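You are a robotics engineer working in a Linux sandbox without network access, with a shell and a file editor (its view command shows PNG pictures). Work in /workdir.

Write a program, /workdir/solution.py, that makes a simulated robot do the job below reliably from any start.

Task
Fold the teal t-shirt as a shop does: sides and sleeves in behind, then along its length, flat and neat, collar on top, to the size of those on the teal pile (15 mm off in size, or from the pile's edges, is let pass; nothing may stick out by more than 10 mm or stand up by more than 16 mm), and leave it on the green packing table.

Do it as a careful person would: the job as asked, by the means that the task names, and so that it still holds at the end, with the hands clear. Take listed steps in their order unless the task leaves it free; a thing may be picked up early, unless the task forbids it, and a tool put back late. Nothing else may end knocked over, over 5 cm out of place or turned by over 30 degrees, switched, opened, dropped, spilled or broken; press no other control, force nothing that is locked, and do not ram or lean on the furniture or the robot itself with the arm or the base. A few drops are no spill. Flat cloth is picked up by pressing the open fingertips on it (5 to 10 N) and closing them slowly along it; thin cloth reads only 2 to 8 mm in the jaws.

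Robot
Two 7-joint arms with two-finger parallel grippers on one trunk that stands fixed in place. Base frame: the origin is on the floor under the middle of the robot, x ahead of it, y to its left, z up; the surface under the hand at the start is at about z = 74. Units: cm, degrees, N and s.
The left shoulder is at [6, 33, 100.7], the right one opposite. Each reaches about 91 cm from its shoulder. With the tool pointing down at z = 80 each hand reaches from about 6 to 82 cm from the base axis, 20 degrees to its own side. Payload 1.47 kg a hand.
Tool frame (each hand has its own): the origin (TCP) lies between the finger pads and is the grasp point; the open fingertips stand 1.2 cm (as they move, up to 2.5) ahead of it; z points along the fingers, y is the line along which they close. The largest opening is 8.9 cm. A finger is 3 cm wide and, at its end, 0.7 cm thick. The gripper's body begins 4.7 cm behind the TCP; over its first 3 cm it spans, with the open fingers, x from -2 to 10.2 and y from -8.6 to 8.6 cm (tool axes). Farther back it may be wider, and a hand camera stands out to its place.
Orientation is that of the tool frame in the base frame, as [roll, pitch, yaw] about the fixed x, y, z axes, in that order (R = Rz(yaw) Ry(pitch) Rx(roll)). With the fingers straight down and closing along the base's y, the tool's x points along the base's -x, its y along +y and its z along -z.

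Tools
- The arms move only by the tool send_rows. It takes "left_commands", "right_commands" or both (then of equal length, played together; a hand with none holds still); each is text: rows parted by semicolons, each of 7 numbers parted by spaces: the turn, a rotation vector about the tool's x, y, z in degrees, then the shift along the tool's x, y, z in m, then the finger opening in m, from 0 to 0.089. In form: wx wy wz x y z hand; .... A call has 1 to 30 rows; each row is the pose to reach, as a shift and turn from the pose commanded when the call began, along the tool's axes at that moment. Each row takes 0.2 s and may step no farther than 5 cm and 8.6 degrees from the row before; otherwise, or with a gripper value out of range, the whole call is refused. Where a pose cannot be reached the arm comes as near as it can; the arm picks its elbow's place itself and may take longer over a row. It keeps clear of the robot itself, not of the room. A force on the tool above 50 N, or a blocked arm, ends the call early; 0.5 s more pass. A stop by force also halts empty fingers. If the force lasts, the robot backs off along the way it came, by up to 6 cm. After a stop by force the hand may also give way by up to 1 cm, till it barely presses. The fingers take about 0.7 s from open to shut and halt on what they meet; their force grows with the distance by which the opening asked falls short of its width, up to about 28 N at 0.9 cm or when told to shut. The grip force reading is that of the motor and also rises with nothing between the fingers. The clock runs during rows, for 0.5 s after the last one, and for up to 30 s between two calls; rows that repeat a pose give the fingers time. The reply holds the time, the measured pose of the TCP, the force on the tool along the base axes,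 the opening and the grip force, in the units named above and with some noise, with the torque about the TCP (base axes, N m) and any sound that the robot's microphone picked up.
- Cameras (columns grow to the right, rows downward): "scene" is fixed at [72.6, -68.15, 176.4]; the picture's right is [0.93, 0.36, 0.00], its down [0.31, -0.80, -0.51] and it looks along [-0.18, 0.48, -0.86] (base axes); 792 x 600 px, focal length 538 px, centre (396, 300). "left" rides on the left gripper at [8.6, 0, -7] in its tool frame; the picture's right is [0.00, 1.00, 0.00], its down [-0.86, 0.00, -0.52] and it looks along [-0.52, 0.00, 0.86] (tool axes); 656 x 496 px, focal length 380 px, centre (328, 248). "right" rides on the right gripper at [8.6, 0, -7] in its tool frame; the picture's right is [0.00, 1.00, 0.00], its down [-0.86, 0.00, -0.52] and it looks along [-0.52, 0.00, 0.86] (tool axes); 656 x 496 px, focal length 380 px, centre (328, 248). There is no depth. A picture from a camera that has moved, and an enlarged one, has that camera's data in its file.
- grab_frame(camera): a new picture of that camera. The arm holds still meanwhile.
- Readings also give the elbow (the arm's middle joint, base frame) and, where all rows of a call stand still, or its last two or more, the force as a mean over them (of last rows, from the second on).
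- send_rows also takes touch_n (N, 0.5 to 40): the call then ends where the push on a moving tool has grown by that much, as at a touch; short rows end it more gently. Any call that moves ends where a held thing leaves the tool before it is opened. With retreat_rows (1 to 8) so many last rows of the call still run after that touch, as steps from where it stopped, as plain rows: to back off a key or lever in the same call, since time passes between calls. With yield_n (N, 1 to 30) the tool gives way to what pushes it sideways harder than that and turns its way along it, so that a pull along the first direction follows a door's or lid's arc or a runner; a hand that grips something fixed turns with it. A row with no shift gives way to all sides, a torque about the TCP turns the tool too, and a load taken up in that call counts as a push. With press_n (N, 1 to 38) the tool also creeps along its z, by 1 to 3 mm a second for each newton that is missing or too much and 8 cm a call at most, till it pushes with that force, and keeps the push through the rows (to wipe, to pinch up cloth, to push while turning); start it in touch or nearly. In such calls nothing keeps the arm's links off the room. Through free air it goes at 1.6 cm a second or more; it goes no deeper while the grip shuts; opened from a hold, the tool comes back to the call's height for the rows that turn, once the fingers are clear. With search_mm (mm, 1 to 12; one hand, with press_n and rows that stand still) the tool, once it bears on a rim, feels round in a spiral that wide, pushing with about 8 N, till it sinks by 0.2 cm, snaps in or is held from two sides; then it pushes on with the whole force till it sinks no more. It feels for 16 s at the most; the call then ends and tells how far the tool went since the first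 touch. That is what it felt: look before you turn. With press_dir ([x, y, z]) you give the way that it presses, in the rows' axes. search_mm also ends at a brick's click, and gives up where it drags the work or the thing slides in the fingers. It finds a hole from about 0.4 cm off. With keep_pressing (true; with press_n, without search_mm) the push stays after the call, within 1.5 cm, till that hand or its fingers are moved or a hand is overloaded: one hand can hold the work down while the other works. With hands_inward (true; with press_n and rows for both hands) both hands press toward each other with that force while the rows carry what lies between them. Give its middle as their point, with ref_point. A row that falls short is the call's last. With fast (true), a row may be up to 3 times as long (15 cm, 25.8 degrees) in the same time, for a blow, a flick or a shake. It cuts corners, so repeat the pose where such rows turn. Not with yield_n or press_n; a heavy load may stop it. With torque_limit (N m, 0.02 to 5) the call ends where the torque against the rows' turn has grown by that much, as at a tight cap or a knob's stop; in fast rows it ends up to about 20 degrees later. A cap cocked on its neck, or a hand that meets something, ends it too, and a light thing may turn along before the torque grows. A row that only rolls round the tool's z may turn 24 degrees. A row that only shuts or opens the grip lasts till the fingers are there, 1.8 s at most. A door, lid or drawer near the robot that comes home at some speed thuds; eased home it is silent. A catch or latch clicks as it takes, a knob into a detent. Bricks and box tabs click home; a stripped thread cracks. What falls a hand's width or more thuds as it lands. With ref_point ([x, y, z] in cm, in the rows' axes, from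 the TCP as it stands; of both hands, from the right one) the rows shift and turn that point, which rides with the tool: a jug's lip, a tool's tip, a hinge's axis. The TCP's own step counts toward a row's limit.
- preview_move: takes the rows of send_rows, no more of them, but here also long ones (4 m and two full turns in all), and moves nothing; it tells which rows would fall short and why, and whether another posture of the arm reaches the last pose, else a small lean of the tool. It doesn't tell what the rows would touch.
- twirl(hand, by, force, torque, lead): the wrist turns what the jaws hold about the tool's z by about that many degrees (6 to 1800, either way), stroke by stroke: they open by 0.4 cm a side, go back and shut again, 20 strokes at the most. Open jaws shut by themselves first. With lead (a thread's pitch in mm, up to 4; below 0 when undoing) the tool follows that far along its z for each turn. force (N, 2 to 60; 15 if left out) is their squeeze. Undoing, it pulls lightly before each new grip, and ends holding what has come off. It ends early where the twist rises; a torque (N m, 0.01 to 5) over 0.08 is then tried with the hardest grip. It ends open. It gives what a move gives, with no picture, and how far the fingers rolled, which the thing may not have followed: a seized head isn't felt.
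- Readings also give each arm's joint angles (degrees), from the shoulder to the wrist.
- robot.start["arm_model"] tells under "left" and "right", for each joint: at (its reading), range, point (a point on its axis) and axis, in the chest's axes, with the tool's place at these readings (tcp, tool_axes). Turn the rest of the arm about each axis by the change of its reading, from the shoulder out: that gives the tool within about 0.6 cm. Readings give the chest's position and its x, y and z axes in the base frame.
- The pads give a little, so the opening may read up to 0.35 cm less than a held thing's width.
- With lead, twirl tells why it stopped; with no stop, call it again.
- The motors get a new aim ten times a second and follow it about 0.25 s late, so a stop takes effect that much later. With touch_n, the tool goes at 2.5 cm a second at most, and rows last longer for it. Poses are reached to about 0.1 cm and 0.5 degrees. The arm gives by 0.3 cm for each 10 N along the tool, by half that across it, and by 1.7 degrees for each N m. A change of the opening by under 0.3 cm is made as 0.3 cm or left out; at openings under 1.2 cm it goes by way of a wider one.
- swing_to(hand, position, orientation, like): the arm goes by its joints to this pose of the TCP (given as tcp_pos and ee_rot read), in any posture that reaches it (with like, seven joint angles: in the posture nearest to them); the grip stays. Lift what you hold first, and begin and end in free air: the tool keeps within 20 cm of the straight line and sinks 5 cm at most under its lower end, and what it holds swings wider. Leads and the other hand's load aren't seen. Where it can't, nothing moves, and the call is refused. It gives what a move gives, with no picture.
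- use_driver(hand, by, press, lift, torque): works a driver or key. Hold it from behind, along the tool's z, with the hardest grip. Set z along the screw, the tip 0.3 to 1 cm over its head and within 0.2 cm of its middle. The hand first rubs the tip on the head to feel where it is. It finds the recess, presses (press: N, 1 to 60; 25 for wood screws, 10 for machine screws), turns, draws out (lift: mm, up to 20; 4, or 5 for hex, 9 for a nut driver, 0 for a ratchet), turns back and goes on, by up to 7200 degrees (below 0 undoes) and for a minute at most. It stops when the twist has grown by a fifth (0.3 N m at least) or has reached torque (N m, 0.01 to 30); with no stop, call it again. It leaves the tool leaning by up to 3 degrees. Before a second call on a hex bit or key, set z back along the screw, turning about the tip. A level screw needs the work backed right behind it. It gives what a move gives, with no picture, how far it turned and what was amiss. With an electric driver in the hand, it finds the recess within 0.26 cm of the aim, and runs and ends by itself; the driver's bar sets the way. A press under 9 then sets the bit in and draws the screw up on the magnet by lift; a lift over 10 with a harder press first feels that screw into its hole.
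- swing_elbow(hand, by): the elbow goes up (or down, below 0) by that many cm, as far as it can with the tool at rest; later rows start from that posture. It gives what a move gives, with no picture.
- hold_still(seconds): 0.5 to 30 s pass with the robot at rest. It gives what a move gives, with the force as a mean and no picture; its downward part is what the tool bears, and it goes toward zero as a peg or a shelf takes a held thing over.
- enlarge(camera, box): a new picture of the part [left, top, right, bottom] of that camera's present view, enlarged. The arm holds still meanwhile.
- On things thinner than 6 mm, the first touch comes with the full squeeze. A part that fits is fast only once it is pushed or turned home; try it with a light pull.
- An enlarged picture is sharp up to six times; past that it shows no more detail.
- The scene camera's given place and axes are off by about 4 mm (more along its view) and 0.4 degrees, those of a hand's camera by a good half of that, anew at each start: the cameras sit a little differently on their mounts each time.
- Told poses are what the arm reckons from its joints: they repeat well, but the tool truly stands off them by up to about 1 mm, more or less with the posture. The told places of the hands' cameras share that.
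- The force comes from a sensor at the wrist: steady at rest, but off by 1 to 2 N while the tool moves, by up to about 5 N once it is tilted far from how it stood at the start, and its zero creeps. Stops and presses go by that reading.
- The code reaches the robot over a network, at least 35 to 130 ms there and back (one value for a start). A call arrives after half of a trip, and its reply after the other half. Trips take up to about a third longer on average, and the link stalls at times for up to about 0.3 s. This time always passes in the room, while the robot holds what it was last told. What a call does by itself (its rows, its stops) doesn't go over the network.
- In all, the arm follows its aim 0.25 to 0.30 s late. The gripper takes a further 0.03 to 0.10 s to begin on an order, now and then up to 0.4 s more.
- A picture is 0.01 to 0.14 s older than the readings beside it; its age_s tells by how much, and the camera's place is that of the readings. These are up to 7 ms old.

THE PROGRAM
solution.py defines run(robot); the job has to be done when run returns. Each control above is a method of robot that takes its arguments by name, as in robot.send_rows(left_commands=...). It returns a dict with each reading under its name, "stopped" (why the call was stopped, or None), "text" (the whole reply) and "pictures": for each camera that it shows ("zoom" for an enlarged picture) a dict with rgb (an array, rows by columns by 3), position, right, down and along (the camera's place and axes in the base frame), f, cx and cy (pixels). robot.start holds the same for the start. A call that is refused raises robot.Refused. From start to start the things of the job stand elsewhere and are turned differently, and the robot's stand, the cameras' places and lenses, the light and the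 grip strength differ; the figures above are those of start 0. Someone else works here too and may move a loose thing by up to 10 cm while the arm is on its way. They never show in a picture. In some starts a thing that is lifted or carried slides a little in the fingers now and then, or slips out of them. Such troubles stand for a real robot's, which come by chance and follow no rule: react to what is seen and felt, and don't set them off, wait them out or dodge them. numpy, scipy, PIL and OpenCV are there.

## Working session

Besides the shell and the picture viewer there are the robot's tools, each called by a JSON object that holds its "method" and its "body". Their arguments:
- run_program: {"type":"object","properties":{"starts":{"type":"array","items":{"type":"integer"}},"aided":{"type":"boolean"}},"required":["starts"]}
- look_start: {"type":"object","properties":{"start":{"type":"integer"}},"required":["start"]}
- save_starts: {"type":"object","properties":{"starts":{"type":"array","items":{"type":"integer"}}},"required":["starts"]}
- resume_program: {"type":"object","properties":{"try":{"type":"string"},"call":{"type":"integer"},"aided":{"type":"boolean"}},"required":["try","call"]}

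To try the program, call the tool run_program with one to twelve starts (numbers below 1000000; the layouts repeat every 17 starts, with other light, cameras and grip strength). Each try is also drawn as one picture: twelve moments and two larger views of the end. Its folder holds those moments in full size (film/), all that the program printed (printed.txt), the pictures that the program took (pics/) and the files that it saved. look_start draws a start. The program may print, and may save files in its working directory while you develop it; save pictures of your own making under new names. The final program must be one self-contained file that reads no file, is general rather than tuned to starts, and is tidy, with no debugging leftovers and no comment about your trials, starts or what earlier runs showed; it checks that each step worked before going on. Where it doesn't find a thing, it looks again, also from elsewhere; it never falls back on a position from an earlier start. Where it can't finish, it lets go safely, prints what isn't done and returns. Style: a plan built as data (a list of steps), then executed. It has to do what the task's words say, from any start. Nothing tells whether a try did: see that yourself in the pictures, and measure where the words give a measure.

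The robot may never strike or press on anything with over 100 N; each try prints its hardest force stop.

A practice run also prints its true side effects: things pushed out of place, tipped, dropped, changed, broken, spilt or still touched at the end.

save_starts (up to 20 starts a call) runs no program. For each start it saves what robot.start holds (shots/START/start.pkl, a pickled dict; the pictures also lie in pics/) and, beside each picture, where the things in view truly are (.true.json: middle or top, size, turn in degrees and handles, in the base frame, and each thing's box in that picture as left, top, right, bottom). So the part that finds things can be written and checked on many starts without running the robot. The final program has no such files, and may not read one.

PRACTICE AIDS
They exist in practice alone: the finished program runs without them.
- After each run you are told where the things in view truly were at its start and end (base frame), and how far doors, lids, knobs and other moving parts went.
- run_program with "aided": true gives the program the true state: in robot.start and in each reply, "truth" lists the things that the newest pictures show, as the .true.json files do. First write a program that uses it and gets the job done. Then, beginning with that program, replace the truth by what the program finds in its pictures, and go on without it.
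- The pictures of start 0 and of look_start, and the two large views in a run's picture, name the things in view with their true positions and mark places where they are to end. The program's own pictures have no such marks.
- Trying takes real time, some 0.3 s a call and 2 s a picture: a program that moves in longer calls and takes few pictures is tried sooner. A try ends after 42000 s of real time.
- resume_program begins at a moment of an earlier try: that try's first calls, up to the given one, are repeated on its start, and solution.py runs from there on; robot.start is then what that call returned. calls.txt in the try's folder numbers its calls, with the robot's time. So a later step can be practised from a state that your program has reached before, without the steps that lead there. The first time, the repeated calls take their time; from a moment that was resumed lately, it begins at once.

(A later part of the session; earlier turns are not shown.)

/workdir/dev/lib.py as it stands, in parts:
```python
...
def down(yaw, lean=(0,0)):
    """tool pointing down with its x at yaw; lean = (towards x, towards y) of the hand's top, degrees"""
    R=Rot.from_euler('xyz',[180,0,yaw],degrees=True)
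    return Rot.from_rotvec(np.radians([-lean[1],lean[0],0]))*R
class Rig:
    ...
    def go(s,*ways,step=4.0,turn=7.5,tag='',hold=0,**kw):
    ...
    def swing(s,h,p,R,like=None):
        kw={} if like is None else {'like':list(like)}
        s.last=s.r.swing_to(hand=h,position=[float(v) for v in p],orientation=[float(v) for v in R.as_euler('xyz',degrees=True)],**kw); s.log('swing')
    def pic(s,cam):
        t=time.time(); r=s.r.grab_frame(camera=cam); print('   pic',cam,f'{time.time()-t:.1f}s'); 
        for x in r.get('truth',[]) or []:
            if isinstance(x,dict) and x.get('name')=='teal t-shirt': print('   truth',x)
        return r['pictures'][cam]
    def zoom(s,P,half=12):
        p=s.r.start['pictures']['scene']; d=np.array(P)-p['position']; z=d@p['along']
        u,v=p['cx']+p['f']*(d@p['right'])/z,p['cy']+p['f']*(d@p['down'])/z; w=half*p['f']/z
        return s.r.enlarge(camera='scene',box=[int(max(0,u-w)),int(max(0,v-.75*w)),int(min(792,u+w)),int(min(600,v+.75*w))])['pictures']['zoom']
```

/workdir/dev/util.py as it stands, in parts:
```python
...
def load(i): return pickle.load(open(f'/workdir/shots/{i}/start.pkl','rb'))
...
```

```bash
cd /workdir; ls runs/002_start0 runs/002_start0/pics runs/002_start0/film; cat runs/002_start0/calls.txt | cut -c1-150; grep -v truth runs/002_start0/printed.txt | cut -c1-220 | head -120
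```

```text
runs/002_start0:
calls.txt
film
film.png
pics
printed.txt
solution.py

runs/002_start0/film:
00_0s.png
01_9s.png
02_9s.png
03_15s.png
04_15s.png
05_28s.png
06_28s.png
07_34s.png
08_34s.png
09_41s.png
10_41s.png
11_41s.png

runs/002_start0/pics:
000_left.json
000_left.png
000_right.json
000_right.png
000_scene.json
000_scene.png
005_left.json
005_left.png
006_right.json
006_right.png
012_left.json
012_left.png
013_right.json
013_right.png
014_zoom.json
014_zoom.png
016_left.json
016_left.png
017_right.json
017_right.png
018_zoom.json
018_zoom.png
021_left.json
021_left.png
022_right.json
022_right.png
023_zoom.json
023_zoom.png
026_left.json
026_left.png
027_right.json
027_right.png
028_zoom.json
028_zoom.png
1 2.6 s swing_to
2 9.2 s swing_to
3 10.3 s send_rows
4 10.4 s grab_frame
5 10.4 s grab_frame
6 12.7 s send_rows
7 14.8 s send_rows
8 28.4 s send_rows
9 28.5 s grab_frame
10 28.5 s grab_frame
11 28.6 s enlarge
12 31.0 s send_rows
13 31.0 s grab_frame
14 31.3 s grab_frame
15 31.4 s enlarge
16 33.8 s send_rows
17 33.8 s grab_frame
18 33.9 s grab_frame
19 33.9 s enlarge
20 40.9 s send_rows
21 41.0 s grab_frame
22 41.0 s grab_frame
23 41.1 s enlarge
[{'name': 'green packing table', 'top': [52.5, 8.0, 74.0], 'size': [118.0, 62.5], 'yaw': 90.0}, {'name': 'teal t-shirt', 'centre': [47.7, 12.5, 74.2], 'corners': [[23.9, 4.4, 74.3], [69.8, 0.5, 74.3], [64.4, 31.7, 74.3],
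[swing] t=2.6 real=2 stop=None pics=[]
     left [36.26, 32.06, 89.98] [180.0, 0.1, 85.1] F [0.0, 0.0, 0.0] gap 8.88 gf 0.0 q [-27.1, -32.2, 28.3, 154.8, 18.0, 55.5, 72.0]
     right [38.62, -6.4, 107.76] [180.0, 0.0, -180.0] F [-0.1, 0.0, 0.0] gap 8.88 gf 0.0 q [37.5, -11.2, 1.5, 110.7, 0.3, 80.5, -141.0]
[swing] t=9.2 real=5 stop=None pics=[]
     left [36.3, 32.08, 89.99] [-180.0, 0.1, 85.2] F [-0.1, 0.2, -0.1] gap 8.88 gf 0.1 q [-27.2, -32.1, 28.3, 154.7, 18.0, 55.6, 72.1]
     right [27.98, 5.7, 90.02] [-180.0, -0.2, -94.8] F [-0.1, 0.2, 0.4] gap 8.88 gf 0.1 q [45.8, 0.2, 14.6, 128.3, -0.2, 51.7, 155.3]
[above] t=10.3 real=6 stop=None pics=[]
     left [36.24, 32.05, 78.52] [-179.9, 0.0, 84.9] F [-0.5, 0.2, -0.2] gap 3.0 gf 0.1 q [-31.2, -10.9, 36.1, 162.4, 14.2, 27.3, 76.6]
     right [27.98, 5.7, 78.5] [-180.0, 0.1, -94.8] F [-0.3, 0.2, 0.2] gap 2.97 gf 0.1 q [46.5, 14.1, 13.7, 134.0, -6.1, 32.4, 159.6]
   pic left 0.4s
   pic right 0.4s
[touch] t=12.7 real=16 stop=stopped in row 8 (left hand): the force on the tool changed by as much as was asked; the commanded pose now lies on the row's line, as far along as the tool got pics=[]
     left [36.25, 32.01, 76.76] [-180.0, 0.0, 84.8] F [0.0, 0.0, 1.5] gap 3.0 gf 0.0 q [-33.2, -6.0, 37.4, 162.9, 9.7, 22.1, 79.9]
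     right [27.97, 5.69, 78.5] [-179.9, 0.2, -94.8] F [-0.2, -0.2, 0.0] gap 2.97 gf 0.1 q [46.5, 14.0, 13.6, 134.1, -6.1, 32.2, 159.7]
clock: 12.7
left_tcp_pos: [36.25, 32.01, 76.76]
left_ee_rot: [-180.0, 0.0, 84.8]
left_wrist_force: [0.0, 0.0, 1.5]
left_torque: [0.01, -0.02, 0.01]
left_finger_gap: 3.0
left_gripper_force: 0.0
left_joint angles: [-33.2, -6.0, 37.4, 162.9, 9.7, 22.1, 79.9]
left_elbow: [8.61, 30.89, 130.28]
right_tcp_pos: [27.97, 5.69, 78.5]
right_ee_rot: [-179.9, 0.2, -94.8]
right_wrist_force: [-0.2, -0.2, 0.0]
right_torque: [0.03, -0.04, 0.0]
right_finger_gap: 2.97
right_gripper_force: 0.1
right_joint angles: [46.5, 14.0, 13.6, 134.1, -6.1, 32.2, 159.7]
right_elbow: [13.4, -23.4, 127.89]
left joints allow a turn about the tool's z of: [260.0, -130.0]
chest position: [-0.01, 0.0, 100.7]
chest axes: [[1.0, 0.0, 0.0], [0.0, 1.0, 0.0], [0.0, 0.0, 1.0]]
stopped in row 8 (left hand): the force on the tool changed by as much as was asked; the commanded pose now lies on the row's line, as far along as the tool got
[touch] t=14.8 real=33 stop=stopped in row 8 (right hand): the force on the tool changed by as much as was asked; the commanded pose now lies on the row's line, as far along as the tool got pics=[]
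     left [36.25, 32.01, 76.78] [-180.0, 0.0, 84.8] F [0.0, 0.2, 0.9] gap 3.0 gf 0.1 q [-33.2, -6.1, 37.4, 162.9, 9.7, 22.2, 79.8]
     right [27.97, 5.73, 76.79] [-179.9, 0.2, -94.8] F [-0.3, -0.1, 1.5] gap 3.0 gf 0.3 q [47.0, 16.6, 12.9, 134.2, -7.4, 29.6, 160.6]
clock: 14.8
left_tcp_pos: [36.25, 32.01, 76.78]
left_ee_rot: [-180.0, 0.0, 84.8]
left_wrist_force: [0.0, 0.2, 0.9]
left_torque: [-0.02, -0.01, 0.01]
left_finger_gap: 3.0
left_gripper_force: 0.1
left_joint angles: [-33.2, -6.1, 37.4, 162.9, 9.7, 22.2, 79.8]
left_elbow: [8.61, 30.89, 130.28]
right_tcp_pos: [27.97, 5.73, 76.79]
right_ee_rot: [-179.9, 0.2, -94.8]
right_wrist_force: [-0.3, -0.1, 1.5]
right_torque: [0.0, -0.03, -0.01]
right_finger_gap: 3.0
right_gripper_force: 0.3
right_joint angles: [47.0, 16.6, 12.9, 134.2, -7.4, 29.6, 160.6]
right_elbow: [14.2, -22.49, 127.3]
right joints allow a turn about the tool's z of: [20.0, -360.0]
chest position: [-0.01, 0.0, 100.7]
chest axes: [[1.0, 0.0, 0.0], [0.0, 1.0, 0.0], [0.0, 0.0, 1.0]]
stopped in row 8 (right hand): the force on the tool changed by as much as was asked; the commanded pose now lies on the row's line, as far along as the tool got
[pinch] t=28.4 real=167 stop=None pics=[]
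     left [36.49, 31.99, 76.68] [179.5, 0.1, 84.9] F [1.3, 0.2, 7.0] gap 0.39 gf 28.0 q [-33.3, -5.5, 37.3, 162.8, 9.4, 21.3, 80.0]
     right [28.07, 5.87, 76.69] [-179.6, 0.3, -94.7] F [-0.7, -0.8, 7.9] gap 0.45 gf 3.5 q [47.5, 16.8, 12.5, 134.0, -7.9, 29.3, 161.0]
clock: 28.4
left_tcp_pos: [36.49, 31.99, 76.68]
left_ee_rot: [179.5, 0.1, 84.9]
left_wrist_force: [1.3, 0.2, 7.0]
left_mean force: [0.63, 0.04, 7.05]
left_torque: [0.04, -0.07, 0.0]
left_finger_gap: 0.39
left_gripper_force: 28.0
left_joint angles: [-33.3, -5.5, 37.3, 162.8, 9.4, 21.3, 80.0]
left_elbow: [8.91, 31.1, 130.3]
right_tcp_pos: [28.07, 5.87, 76.69]
right_ee_rot: [-179.6, 0.3, -94.7]
right_wrist_force: [-0.7, -0.8, 7.9]
right_mean force: [-0.5, -0.41, 6.96]
right_torque: [-0.05, 0.0, 0.0]
right_finger_gap: 0.45
right_gripper_force: 3.5
right_joint angles: [47.5, 16.8, 12.5, 134.0, -7.9, 29.3, 161.0]
right_elbow: [14.2, -22.41, 127.3]
left joints allow a turn about the tool's z of: [260.0, -130.0]
right joints allow a turn about the tool's z of: [20.0, -360.0]
chest position: [-0.02, -0.01, 100.7]
chest axes: [[1.0, 0.0, 0.0001], [0.0, 1.0, 0.0001], [-0.0001, -0.0001, 1.0]]
   pic left 1.2s
   pic right 1.4s
[up] t=31.0 real=213 stop=None pics=[]
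     left [40.06, 31.78, 81.34] [179.9, 0.2, 84.9] F [0.0, -0.3, 0.2] gap 0.36 gf 27.9 q [-32.5, -9.5, 35.9, 154.5, 10.4, 33.6, 79.2]
     right [37.87, 4.62, 86.16] [179.9, 0.1, -94.8] F [-0.1, 0.6, 0.3] gap 0.39 gf 2.9 q [39.9, 12.2, 10.1, 120.5, -2.7, 47.5, 146.4]
   pic left 1.3s
   pic right 6.2s
[over] t=33.8 real=273 stop=None pics=[]
     left [44.28, 31.37, 77.54] [179.8, 0.2, 84.9] F [-0.2, 0.4, 2.5] gap 0.36 gf 28.3 q [-33.6, 7.4, 34.7, 147.1, -8.9, 26.9, 93.8]
     right [47.99, 4.08, 77.59] [-179.7, 0.3, -94.7] F [-0.4, 0.5, 0.8] gap 0.39 gf 3.2 q [36.1, 31.8, 5.8, 107.1, -4.7, 40.9, 139.3]
   pic left 1.5s
   pic right 1.8s
[release] t=40.9 real=335 stop=None pics=[]
     left [46.22, 31.23, 92.38] [179.8, 0.2, 85.0] F [0.0, 0.4, -0.4] gap 2.97 gf 0.0 q [-32.8, -12.0, 33.9, 135.0, 8.4, 55.1, 80.7]
     right [49.99, 3.99, 92.5] [-179.8, 0.2, -94.7] F [-0.3, 0.2, -0.8] gap 3.0 gf 0.1 q [35.0, 21.8, 5.9, 95.6, -2.5, 62.4, 136.4]
   pic left 0.5s
   pic right 0.4s
```

View /workdir/runs/002_start0/film.png

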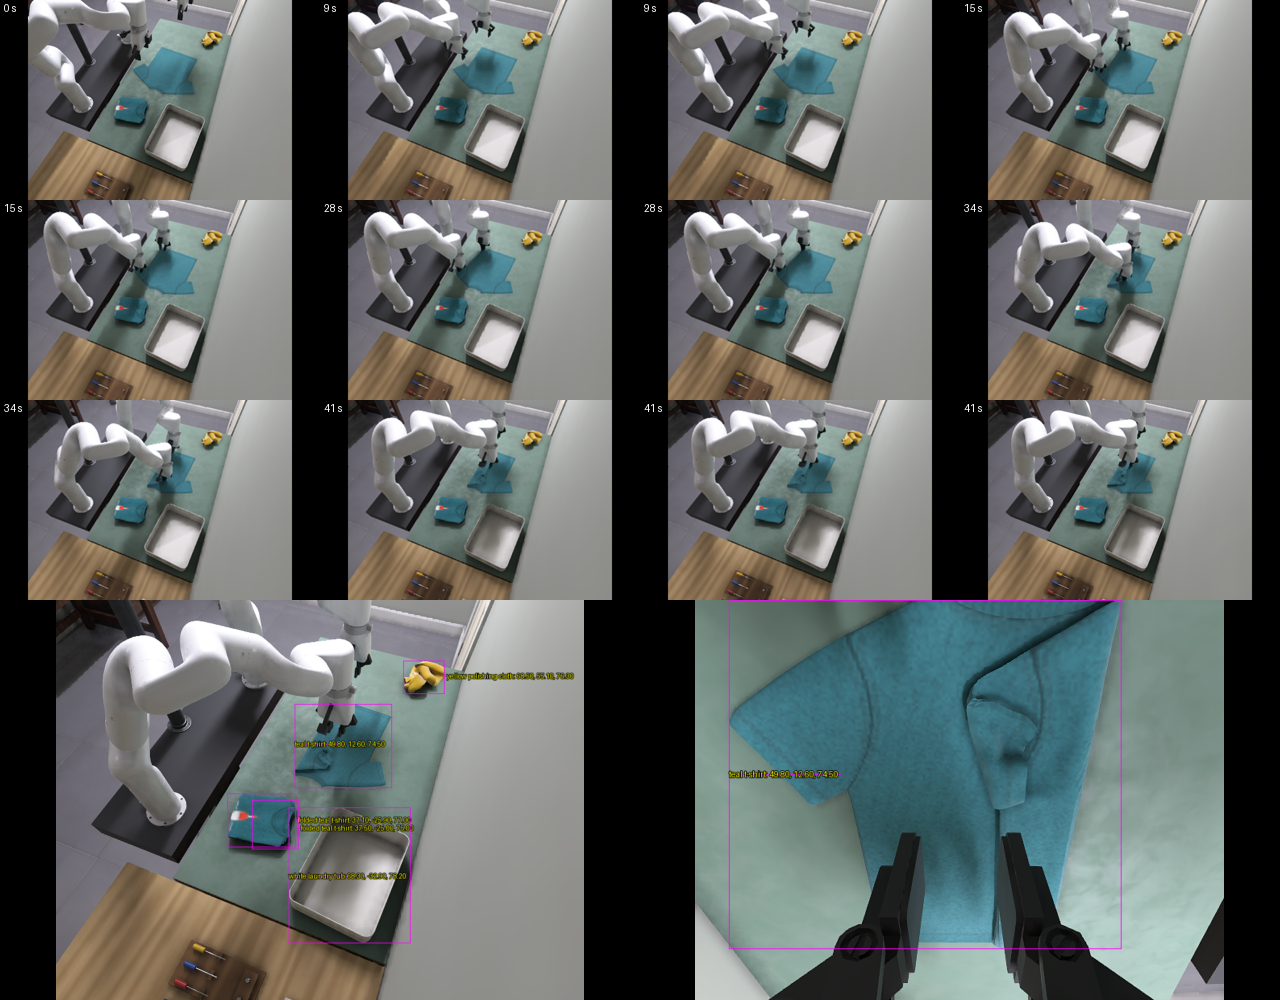

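```bash
cd /workdir; cat > dev/mont.py <<'E'
import sys,glob,os
from PIL import Image, ImageDraw
# mont.py run cols width id id ...
run=glob.glob(f'/workdir/runs/{sys.argv[1]}*')[0]; cols=int(sys.argv[2]); w=int(sys.argv[3]); ids=sys.argv[4:]
fs=[sorted(glob.glob(f'{run}/pics/{int(i):03d}_*.png'))[0] if i.isdigit() else glob.glob(f'{run}/{i}')[0] for i in ids] if ids else [f for f in sorted(glob.glob(f'{run}/pics/*.png')) if '/000_' not in f]
h=int(w*.757); W=Image.new('RGB',(w*cols,h*((len(fs)+cols-1)//cols)))
for j,f in enumerate(fs):
    im=Image.open(f).convert('RGB'); k=min(w/im.width,h/im.height); im=im.resize((int(im.width*k),int(im.height*k)),Image.LANCZOS); ImageDraw.Draw(im).text((4,4),os.path.basename(f),fill=(255,255,0)); W.paste(im,((j%cols)*w,(j//cols)*h))
W.save('/workdir/pics/m.png'); print(W.size)
E
python3 dev/mont.py 002 3 560 12 13 14 16 17 18 21 22 23 26 27 28
```

```text
(1680, 1692)
```

View /workdir/pics/m.png

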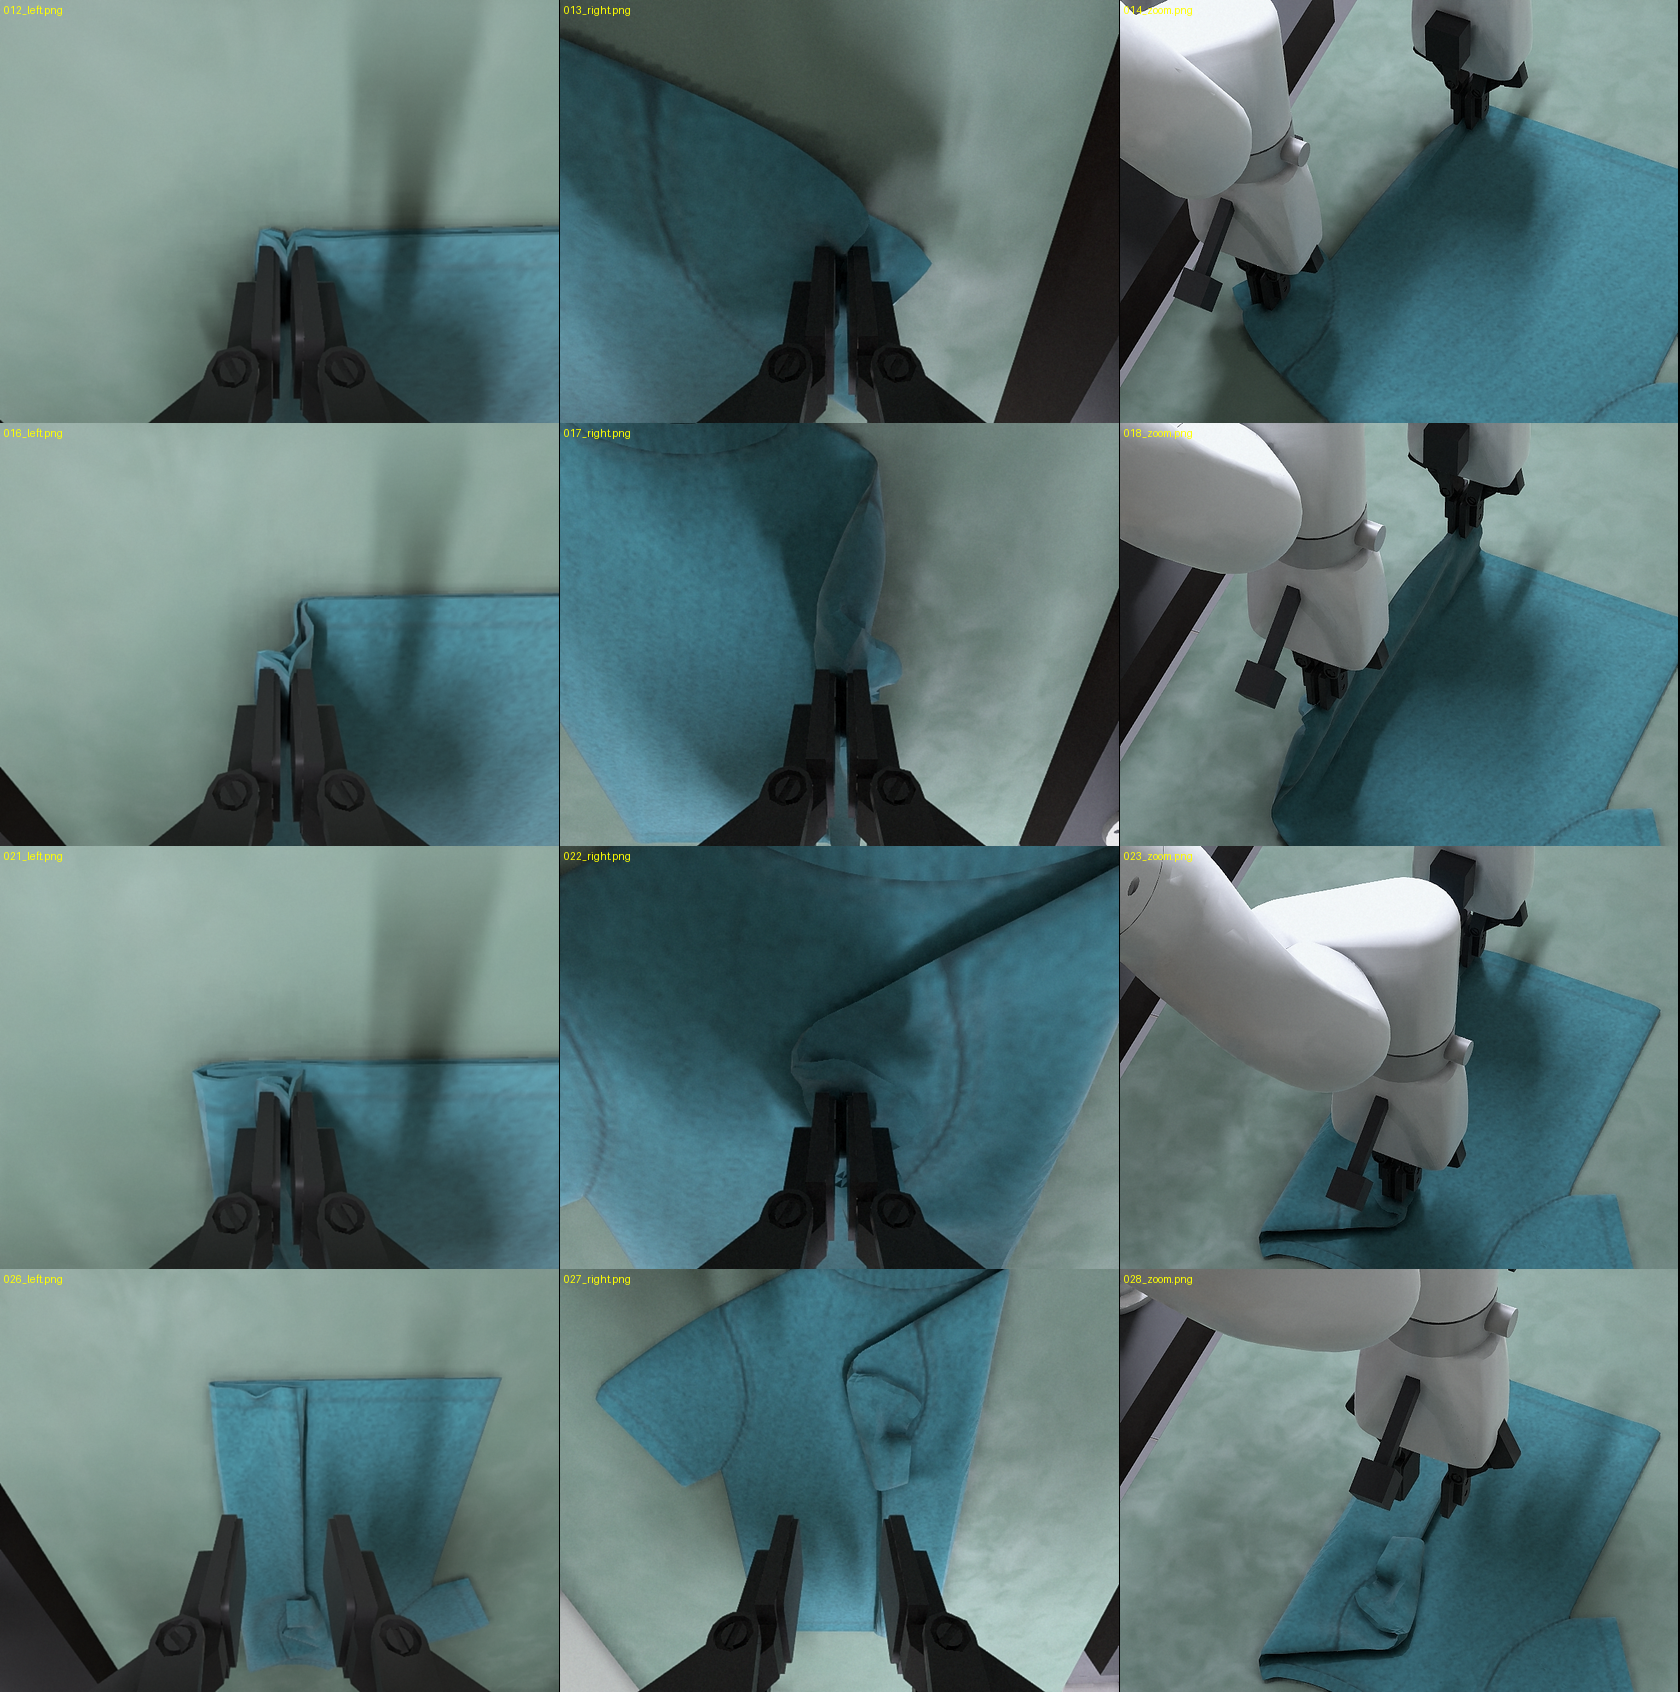

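```bash
cd /workdir; cat > dev/kin.py <<'E'
import pickle, numpy as np
from scipy.spatial.transform import Rotation as Rot
from scipy.optimize import least_squares
S=pickle.load(open('/workdir/shots/0/start.pkl','rb')); M=S['arm_model']; C=np.array(S['chest position'])
def rod(a,t):
    K=np.array([[0,-a[2],a[1]],[a[2],0,-a[0]],[-a[1],a[0],0]]); return np.eye(3)+np.sin(t)*K+(1-np.cos(t))*K@K
def fk(h,q):
    m=M[h]; R=np.eye(3); t=np.zeros(3); pts=[];ax=[]
    for i in range(7):
        p=np.array(m['point'][i]); a=np.array(m['axis'][i]); a=a/np.linalg.norm(a)
        pts.append(R@p+t+C); ax.append(R@a)
        Ri=rod(a,np.radians(q[i]-m['at'][i])); t=R@(p-Ri@p)+t; R=R@Ri
    return R@np.array(m['tcp'])+t+C, R@np.array(m['tool_axes']).T, np.array(pts),np.array(ax)
def ik(h,p,R,q0,w=.002):
    lo,hi=np.array(M[h]['range']).T
    def f(q):
        P,Q,_,_=fk(h,q); return np.r_[P-p,Rot.from_matrix(Q@R.as_matrix().T).as_rotvec(degrees=True)*.5,w*(q-q0)]
    r=least_squares(f,np.clip(q0,lo+1,hi-1),bounds=(lo,hi)); return r.x,np.linalg.norm(r.fun[:6])
E
python3 - <<'E'
import sys; sys.path.insert(0,'/workdir/dev')
from kin import *; from lib import down
np.set_printoptions(precision=1,suppress=True)
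print(fk('right',[47.5, 16.8, 12.5, 134.0, -7.9, 29.3, 161.0])[:1])
print(fk('left',[-33.3, -5.5, 37.3, 162.8, 9.4, 21.3, 80.0])[:1])
for x in (60,64,68,70,72,74):
    print('right',x,[ (y,round(ik('right',np.array([x,y,76.7]),down(90),np.array([30,40,0,70,0,50,-60.]))[1],1)) for y in (-7,-3,0,3,6)])
for x in (30,34,38,42):
    print('right',x,[ (y,round(ik('right',np.array([x,y,76.7]),down(180),np.array([60,40,0,70,0,50,-120.]))[1],1)) for y in (25,28,31,34,37)])
for q1 in (-30,0,20,40,60):
  for y in (31,13,-5):
    q,e=ik('left',np.array([50,y,77.5]),down(0),np.array([q1,30,-q1*1.5,110,0,50,0.]),w=np.array([.05,0.001,0.001,0.001,0.001,0.001,0.001]))
    P,Q,pts,ax=fk('left',q); print(q1,y,q,round(e,2),'elbow',pts[3],'wrist',pts[5])
E
```

```text
(array([28.1,  5.9, 76.7]),)
(array([36.5, 32. , 76.7]),)
right 60 [(-7, np.float64(0.0)), (-3, np.float64(0.0)), (0, np.float64(0.0)), (3, np.float64(0.0)), (6, np.float64(0.0))]
right 64 [(-7, np.float64(0.0)), (-3, np.float64(0.0)), (0, np.float64(0.0)), (3, np.float64(0.0)), (6, np.float64(0.0))]
right 68 [(-7, np.float64(0.0)), (-3, np.float64(0.0)), (0, np.float64(0.0)), (3, np.float64(0.0)), (6, np.float64(0.6))]
right 70 [(-7, np.float64(0.0)), (-3, np.float64(0.0)), (0, np.float64(0.0)), (3, np.float64(0.7)), (6, np.float64(1.9))]
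right 72 [(-7, np.float64(0.0)), (-3, np.float64(0.0)), (0, np.float64(1.0)), (3, np.float64(2.1)), (6, np.float64(3.2))]
right 74 [(-7, np.float64(0.2)), (-3, np.float64(1.4)), (0, np.float64(2.4)), (3, np.float64(3.4)), (6, np.float64(4.5))]
right 30 [(25, np.float64(0.0)), (28, np.float64(0.0)), (31, np.float64(0.0)), (34, np.float64(0.0)), (37, np.float64(1.2))]
right 34 [(25, np.float64(0.0)), (28, np.float64(0.0)), (31, np.float64(0.0)), (34, np.float64(0.1)), (37, np.float64(2.2))]
right 38 [(25, np.float64(0.0)), (28, np.float64(0.0)), (31, np.float64(0.0)), (34, np.float64(1.3)), (37, np.float64(3.4))]
right 42 [(25, np.float64(0.0)), (28, np.float64(0.0)), (31, np.float64(0.7)), (34, np.float64(2.7)), (37, np.float64(4.8))]
-30 31 [-30.   17.2  31.6 134.6 -17.   31.8  15. ] 0.0 elbow [ 18.6  37.1 127.4] wrist [ 42.7  33.  102.2]
-30 13 [-30.   35.9  56.1 122.7 -44.   44.5  54.9] 0.0 elbow [ 25.1  39.  122.7] wrist [ 45.6  19.2 102.2]
-30 -5 [-14.4  87.   89.6  95.3 -87.1  89.2  80.8] 0.1 elbow [ 35.6  35.2 102.2] wrist [ 48.7   2.6 102.2]
0 31 [  0.   14.5   2.5 135.   -1.3  30.5   3.5] 0.0 elbow [ 18.4  32.8 127.8] wrist [ 42.4  31.5 102.2]
0 13 [  0.   22.6  24.3 125.1 -16.   35.1  35.9] 0.0 elbow [ 21.7  30.8 125.9] wrist [ 43.9  17.4 102.2]
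0 -5 [  0.1  49.2  50.1  98.1 -45.1  55.1  68. ] 0.0 elbow [ 30.4  28.9 117.3] wrist [ 47.2   2.  102.2]
20 31 [ 20.   15.2 -16.8 134.9   8.5  30.8  -3.6] 0.0 elbow [ 18.3  30.2 127.7] wrist [ 42.4  30.5 102.2]
20 13 [ 20.   20.6   4.4 125.5  -2.8  33.9  26.4] 0.0 elbow [ 20.2  27.4 126.3] wrist [ 43.2  16.4 102.2]
20 -5 [ 20.   38.2  24.  100.2 -20.5  46.   53.8] 0.0 elbow [ 25.8  23.5 120.8] wrist [ 45.5   1.1 102.2]
40 31 [ 40.   18.2 -36.2 134.4  20.2  32.4 -12.1] 0.0 elbow [ 18.1  26.9 127.2] wrist [ 42.6  29.4 102.2]
40 13 [ 40.   21.4 -15.5 125.4   9.9  34.4  17.3] 0.0 elbow [ 18.7  24.2 126.1] wrist [ 42.8  15.3 102.2]
40 -5 [ 40.   35.4   0.9 100.8  -0.7  43.8  41.3] 0.0 elbow [ 22.2  19.3 121.5] wrist [ 44.3   0.  102.2]
60 31 [ 60.   26.7 -56.1 132.9  37.7  37.6 -24.4] 0.0 elbow [ 17.7  21.5 125.6] wrist [ 43.1  27.9 102.2]
60 13 [ 60.   25.4 -35.6 124.6  24.6  36.9   7. ] 0.0 elbow [ 16.9  20.3 125.3] wrist [ 42.5  13.9 102.2]
60 -5 [ 60.   37.8 -22.1 100.3  18.8  45.6  28.8] 0.0 elbow [ 18.6  15.1 120.9] wrist [ 43.3  -1.3 102.2]
```

```bash
cd /workdir; python3 - <<'E'
import sys; sys.path.insert(0,'/workdir/dev')
from kin import *; from lib import down
np.set_printoptions(precision=1,suppress=True)
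for q1 in (-40,-55,-65):
  for y in (31,13,-5):
    q,e=ik('left',np.array([48,y,77.5]),down(0),np.array([q1+(31-y)*1.1,70,80,130,-70,70,50.]),w=np.array([.05,0.001,0.001,0.001,0.001,0.001,0.001]))
    P,Q,pts,ax=fk('left',q); print(q1,y,q,round(e,2),'elbow',pts[3],'wrist',pts[5])
for p,l in (((21,21,79),25),((27,32,79),25),((27,21,76.7),0),((25,21,76.7),0)):
    q,e=ik('left',np.array(p),down(90,(l,0)),np.array([0,0,0,130,0,50,90.])); print(p,q,e)
E
cat > dev/e2.py <<'E'
def run(robot):
    g=Rig(robot)
    g.swing('right',(40,-22,108),down(90),like=[20,-20,0,120,0,80,-70])
    g.swing('left',(45,14,114),down(90,(0,-20)),like=[20,0,0,110,0,70,110])
    g.pic('left')
    g.go({'left':((45,22,114),down(90),None)}); g.pic('left')
    g.go({'right':((37,-22,105),down(90),None)}); g.pic('right')
    g.go({'right':((37,-25,92),down(90,(0,-20)),None)}); g.pic('right')
    g.go({'right':((37,-32,100),down(90,(0,-20)),None)}); g.pic('right')
    g.go({'right':((37,-12,88),down(90,(0,20)),None)}); g.pic('right')
    g.go({'right':((37,-12,100),down(90),None)},{'right':((52,-24,95),down(0),None)}); g.pic('right')
    g.go({'right':((50,-24,88),down(0),None)}); g.pic('right')
    g.go({'right':((37,-12,100),down(90),None)},{'right':((34,-5,95),down(180),3.)})
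    g.swing('left',(52,31,90),down(0),like=[-50,60,80,135,-70,70,50])
    g.go({'left':((48,31,86),down(0),3.),'right':((34,5,86),down(180),3.)})
    g.go({'right':((34,31,86),down(180),3.)},step=2); print(g.last['text']); g.pic('scene'); g.zoom((41,31,100),35)
    g.go({'left':((48,13,96),None,None),'right':((34,13,96),None,None)},step=2); print(g.last['text']); g.pic('scene')
    g.go({'left':((48,-5,86),None,None),'right':((34,-5,86),None,None)},step=2); print(g.last['text']); g.pic('scene'); g.zoom((41,-5,95),25)
    g.go({'left':((48,13,96),None,None),'right':((34,13,96),None,None)},{'left':((48,31,86),None,None),'right':((34,31,86),None,None)},step=2); print(g.last['text']); g.pic('scene')
E
cat dev/lib.py dev/e2.py > solution.py
```

```text
-40 31 [-40.   15.8  41.1 138.6 -20.3  30.9  17.6] 0.0 elbow [ 17.2  37.9 127.8] wrist [ 40.8  33.3 102.2]
-40 13 [-20.2  25.8  45.3 128.1 -30.9  37.2  47.5] 0.0 elbow [ 22.4  35.1 125.5] wrist [ 42.9  18.6 102.2]
-40 -5 [ -0.4  47.   50.6 102.2 -44.8  53.3  69.9] 0.0 elbow [ 29.7  29.1 118.3] wrist [ 45.4   2.1 102.2]
-55 31 [-55.   21.6  55.5 137.7 -32.7  34.2  26.5] 0.0 elbow [ 17.3  41.6 126.9] wrist [ 41.2  34.4 102.2]
-55 13 [-35.2  37.2  61.8 126.3 -48.4  45.5  59.1] 0.0 elbow [ 24.7  40.6 122.5] wrist [ 44.1  19.5 102.2]
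-55 -5 [-15.2  81.3  85.2  99.1 -82.1  84.   83.1] 0.0 elbow [ 35.4  35.6 104.7] wrist [ 47.1   2.5 102.2]
-65 31 [-65.1  30.   65.7 136.3 -45.4  39.8  35.3] 0.0 elbow [ 17.3  46.  125. ] wrist [ 41.8  35.4 102.2]
-65 13 [-45.2  58.3  77.1 123.9 -68.3  63.2  69.8] 0.0 elbow [ 27.6  47.5 115.1] wrist [ 45.4  20.1 102.2]
-65 -5 [-15.6  87.   89.7  99.1 -87.1  89.2  83.5] 0.06 elbow [ 35.6  35.8 102.2] wrist [ 47.1   2.6 102.2]
(21, 21, 79) [ 16.  -15.1  12.4 165.   17.9  53.8 103.6] 0.0006915117204845128
(27, 32, 79) [  1.1  -8.6   0.9 158.8   1.2  54.8  91.1] 0.0003736489109959169
(27, 21, 76.7) [ 17.6 -17.   16.3 174.5  12.5  22.3 111.6] 0.001016087299445212
(25, 21, 76.7) [ 21.3 -21.3  16.5 177.8  15.   23.4 112.9] 0.0011431035700805393
```

{"method": "run_program", "body": {"starts": [0], "aided": true}}

```text
start 0: the program ran to its end; ended at 46 s after 30 calls; force stops 0; side effects: none; picture: runs/003_start0/film.png
truly, at the start (base frame, cm): green packing table top [52.5, 8.0, 74.0], turned 90.0 degrees; teal t-shirt middle [47.7, 12.5, 74.2], its own corners (two of the hem, then the upper outer ends) [[34.4, 34.2, 74.2], [64.4, 31.7, 74.3], [69.8, 0.5, 74.3], [23.9, 4.4, 74.3]], the middle of its top edge [46.1, -5.4, 74.2], 100% lying open; folded teal t-shirt middle [37.1, -25.9, 77.0], turned -77.0 degrees; folded teal t-shirt middle [37.5, -25.0, 75.0], turned -80.0 degrees; yellow polishing cloth middle [68.5, 55.1, 76.3], its own corners [[65.3, 56.3, 74.7], [66.2, 48.7, 74.1], [70.3, 59.1, 78.3], [73.0, 68.9, 73.7]], 22% lying open
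truly, at the end (base frame, cm): green packing table top [52.5, 8.0, 74.0], turned 90.0 degrees; teal t-shirt middle [47.7, 12.5, 74.2], its own corners (two of the hem, then the upper outer ends) [[34.4, 34.2, 74.2], [64.4, 31.7, 74.3], [69.8, 0.5, 74.3], [23.9, 4.4, 74.3]], the middle of its top edge [46.1, -5.4, 74.2], 100% lying open; yellow polishing cloth middle [68.5, 55.1, 76.3], its own corners [[65.3, 56.3, 74.7], [66.2, 48.7, 74.1], [70.3, 59.1, 78.3], [73.0, 68.9, 73.7]], 22% lying open
rist_force: [0.3, 0.4, 0.0]
left_torque: [-0.05, 0.02, 0.01]
left_finger_gap: 3.03
left_gripper_force: 0.0
left_joint angles: [-13.8, 57.1, 77.4, 98.3, -58.2, 74.9, 76.4]
left_elbow: [31.71, 34.0, 115.61]
right_tcp_pos: [34.06, -4.92, 86.01]
right_ee_rot: [179.9, 0.0, -180.0]
right_wrist_force: [-0.1, 0.2, 0.1]
right_torque: [-0.03, -0.01, 0.0]
right_finger_gap: 3.0
right_gripper_force: 0.1
right_joint angles: [36.0, -4.5, 8.9, 141.2, 1.2, 43.2, -135.9]
right_elbow: [7.8, -30.69, 130.29]
left joints allow a turn about the tool's z of: [250.0, -120.0]
right joints allow a turn about the tool's z of: [310.0, -40.0]
chest position: [-0.01, 0.01, 100.7]
chest axes: [[1.0, 0.0, 0.0], [0.0, 1.0, -0.0001], [0.0, 0.0001, 1.0]]
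   pic scene 0.6s
   truth {'name': 'teal t-shirt', 'centre': [47.7, 12.5, 74.2], 'corners': [[23.9, 4.4, 74.3], [69.8, 0.5, 74.3], [64.4, 31.7, 74.3], [34.4, 34.2, 74.2]], 'top_z': 74.8, 'own_corners': [[34.4, 34.2, 74.2], [64.4, 31.7, 74.3], [69.8, 0.5, 74.3], [23.9, 4.4, 74.3]], 'lies_open': 1.0, 'neck': [46.1, -5.4, 74.2]}
[] t=45.5 real=29 stop=None pics=[]
     left [48.07, 31.0, 85.99] [179.9, -0.1, -0.2] F [0.0, 0.3, -0.2] gap 3.03 gf 0.1 q [-81.3, 62.5, 97.2, 130.8, -64.4, 77.3, 48.2]
     right [33.9, 30.89, 85.92] [179.9, -0.1, -180.0] F [-0.1, 0.2, 0.0] gap 3.0 gf 0.1 q [60.1, 55.8, 13.2, 51.5, -11.3, 73.6, -109.2]
clock: 45.5
left_tcp_pos: [48.07, 31.0, 85.99]
left_ee_rot: [179.9, -0.1, -0.2]
left_wrist_force: [0.0, 0.3, -0.2]
left_torque: [-0.03, 0.0, 0.0]
left_finger_gap: 3.03
left_gripper_force: 0.1
left_joint angles: [-81.3, 62.5, 97.2, 130.8, -64.4, 77.3, 48.2]
left_elbow: [15.0, 57.59, 114.8]
right_tcp_pos: [33.9, 30.89, 85.92]
right_ee_rot: [179.9, -0.1, -180.0]
right_wrist_force: [-0.1, 0.2, 0.0]
right_torque: [-0.03, -0.01, 0.0]
right_finger_gap: 3.0
right_gripper_force: 0.1
right_joint angles: [60.1, 55.8, 13.2, 51.5, -11.3, 73.6, -109.2]
right_elbow: [18.52, -8.91, 112.9]
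left joints allow a turn about the tool's z of: [230.0, -90.0]
right joints allow a turn about the tool's z of: [300.0, -70.0]
chest position: [-0.01, 0.0, 100.7]
chest axes: [[1.0, 0.0, 0.0], [0.0, 1.0, 0.0], [0.0, 0.0, 1.0]]
   pic scene 0.7s
   truth {'name': 'teal t-shirt', 'centre': [47.7, 12.5, 74.2], 'corners': [[23.9, 4.4, 74.3], [69.8, 0.5, 74.3], [64.4, 31.7, 74.3], [34.4, 34.2, 74.2]], 'top_z': 74.8, 'own_corners': [[34.4, 34.2, 74.2], [64.4, 31.7, 74.3], [69.8, 0.5, 74.3], [23.9, 4.4, 74.3]], 'lies_open': 1.0, 'neck': [46.1, -5.4, 74.2]}
```

```bash
cd /workdir; grep -A2 '^\[.*t=' runs/003_start0/printed.txt | grep -v '^--' | cut -c1-200 | tail -24; ls runs/003_start0/pics/*.png | xargs -n1 basename | tr '\n' ' '; python3 dev/mont.py 003 4 480
```

```text
[] t=18.2 real=12 stop=None pics=[]
     left [45.0, 22.06, 114.07] [179.9, -0.2, 90.3] F [-0.1, 0.1, 0.1] gap 8.88 gf 0.0 q [23.0, -12.5, -6.1, 101.5, -1.5, 90.9, 107.3]
     right [49.95, -23.92, 88.01] [179.9, -0.3, -0.3] F [-0.2, 0.0, 0.5] gap 8.88 gf 0.1 q [5.6, 2.4, 6.1, 129.5, -0.5, 47.8, 12.4]
[] t=24.1 real=15 stop=None pics=[]
     left [45.02, 22.07, 114.06] [180.0, -0.2, 90.3] F [-0.1, 0.1, -0.1] gap 8.88 gf 0.0 q [23.0, -12.5, -6.1, 101.5, -1.5, 90.9, 107.3]
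     right [34.01, -5.07, 95.13] [179.9, 0.0, 179.9] F [0.0, 0.0, 0.2] gap 3.0 gf 0.1 q [37.8, -13.3, 6.7, 133.5, 1.9, 59.6, -136.6]
[swing] t=26.9 real=17 stop=None pics=[]
     left [52.0, 31.01, 90.01] [-179.9, 0.0, 0.2] F [-0.1, 0.0, -0.2] gap 8.88 gf 0.1 q [-74.9, 60.9, 98.2, 120.0, -60.9, 82.3, 45.4]
     right [34.0, -5.04, 95.03] [179.9, 0.0, -180.0] F [-0.2, 0.0, 0.2] gap 3.0 gf 0.1 q [37.8, -13.1, 6.7, 133.5, 1.9, 59.5, -136.6]
[] t=29.0 real=18 stop=None pics=[]
     left [47.98, 30.93, 86.0] [-179.9, -0.2, -0.2] F [-0.2, 0.1, 0.0] gap 3.03 gf 0.1 q [-81.1, 63.2, 97.5, 130.8, -65.0, 78.1, 48.7]
     right [34.14, 4.89, 86.08] [179.9, 0.0, -180.0] F [-0.1, 0.3, 0.0] gap 3.0 gf 0.2 q [41.6, 8.7, 12.1, 125.4, -2.4, 46.1, -124.9]
[] t=33.1 real=20 stop=None pics=[]
     left [47.99, 30.94, 86.0] [-179.9, -0.2, -0.2] F [-0.1, 0.1, -0.1] gap 3.03 gf 0.1 q [-81.1, 63.2, 97.5, 130.8, -65.0, 78.1, 48.7]
     right [33.86, 31.09, 85.98] [179.9, -0.1, -180.0] F [-0.2, 0.1, 0.0] gap 3.0 gf 0.0 q [60.1, 56.6, 13.7, 50.2, -11.8, 74.3, -109.0]
[] t=36.8 real=23 stop=None pics=[]
     left [48.07, 13.07, 96.06] [-179.9, -0.2, -0.2] F [0.1, 0.3, -0.1] gap 3.03 gf 0.1 q [-53.3, 51.7, 101.7, 114.5, -50.9, 83.6, 62.8]
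     right [33.97, 12.98, 96.01] [179.9, 0.0, -180.0] F [-0.3, 0.3, 0.0] gap 3.0 gf 0.1 q [45.4, 13.7, 14.7, 101.4, -3.7, 65.3, -118.7]
[] t=39.6 real=25 stop=None pics=[]
     left [47.94, -5.01, 85.99] [180.0, -0.1, -0.1] F [0.3, 0.4, 0.0] gap 3.03 gf 0.0 q [-13.8, 57.1, 77.4, 98.3, -58.2, 74.9, 76.4]
     right [34.06, -4.92, 86.01] [179.9, 0.0, -180.0] F [-0.1, 0.2, 0.1] gap 3.0 gf 0.1 q [36.0, -4.5, 8.9, 141.2, 1.2, 43.2, -135.9]
[] t=45.5 real=29 stop=None pics=[]
     left [48.07, 31.0, 85.99] [179.9, -0.1, -0.2] F [0.0, 0.3, -0.2] gap 3.03 gf 0.1 q [-81.3, 62.5, 97.2, 130.8, -64.4, 77.3, 48.2]
     right [33.9, 30.89, 85.92] [179.9, -0.1, -180.0] F [-0.1, 0.2, 0.0] gap 3.0 gf 0.1 q [60.1, 55.8, 13.2, 51.5, -11.3, 73.6, -109.2]
000_left.png 000_right.png 000_scene.png 003_left.png 006_left.png 008_right.png 010_right.png 012_right.png 015_right.png 017_right.png 020_right.png 027_scene.png 028_zoom.png 030_scene.png 032_scene.png 033_zoom.png 036_scene.png (1920, 1452)
```

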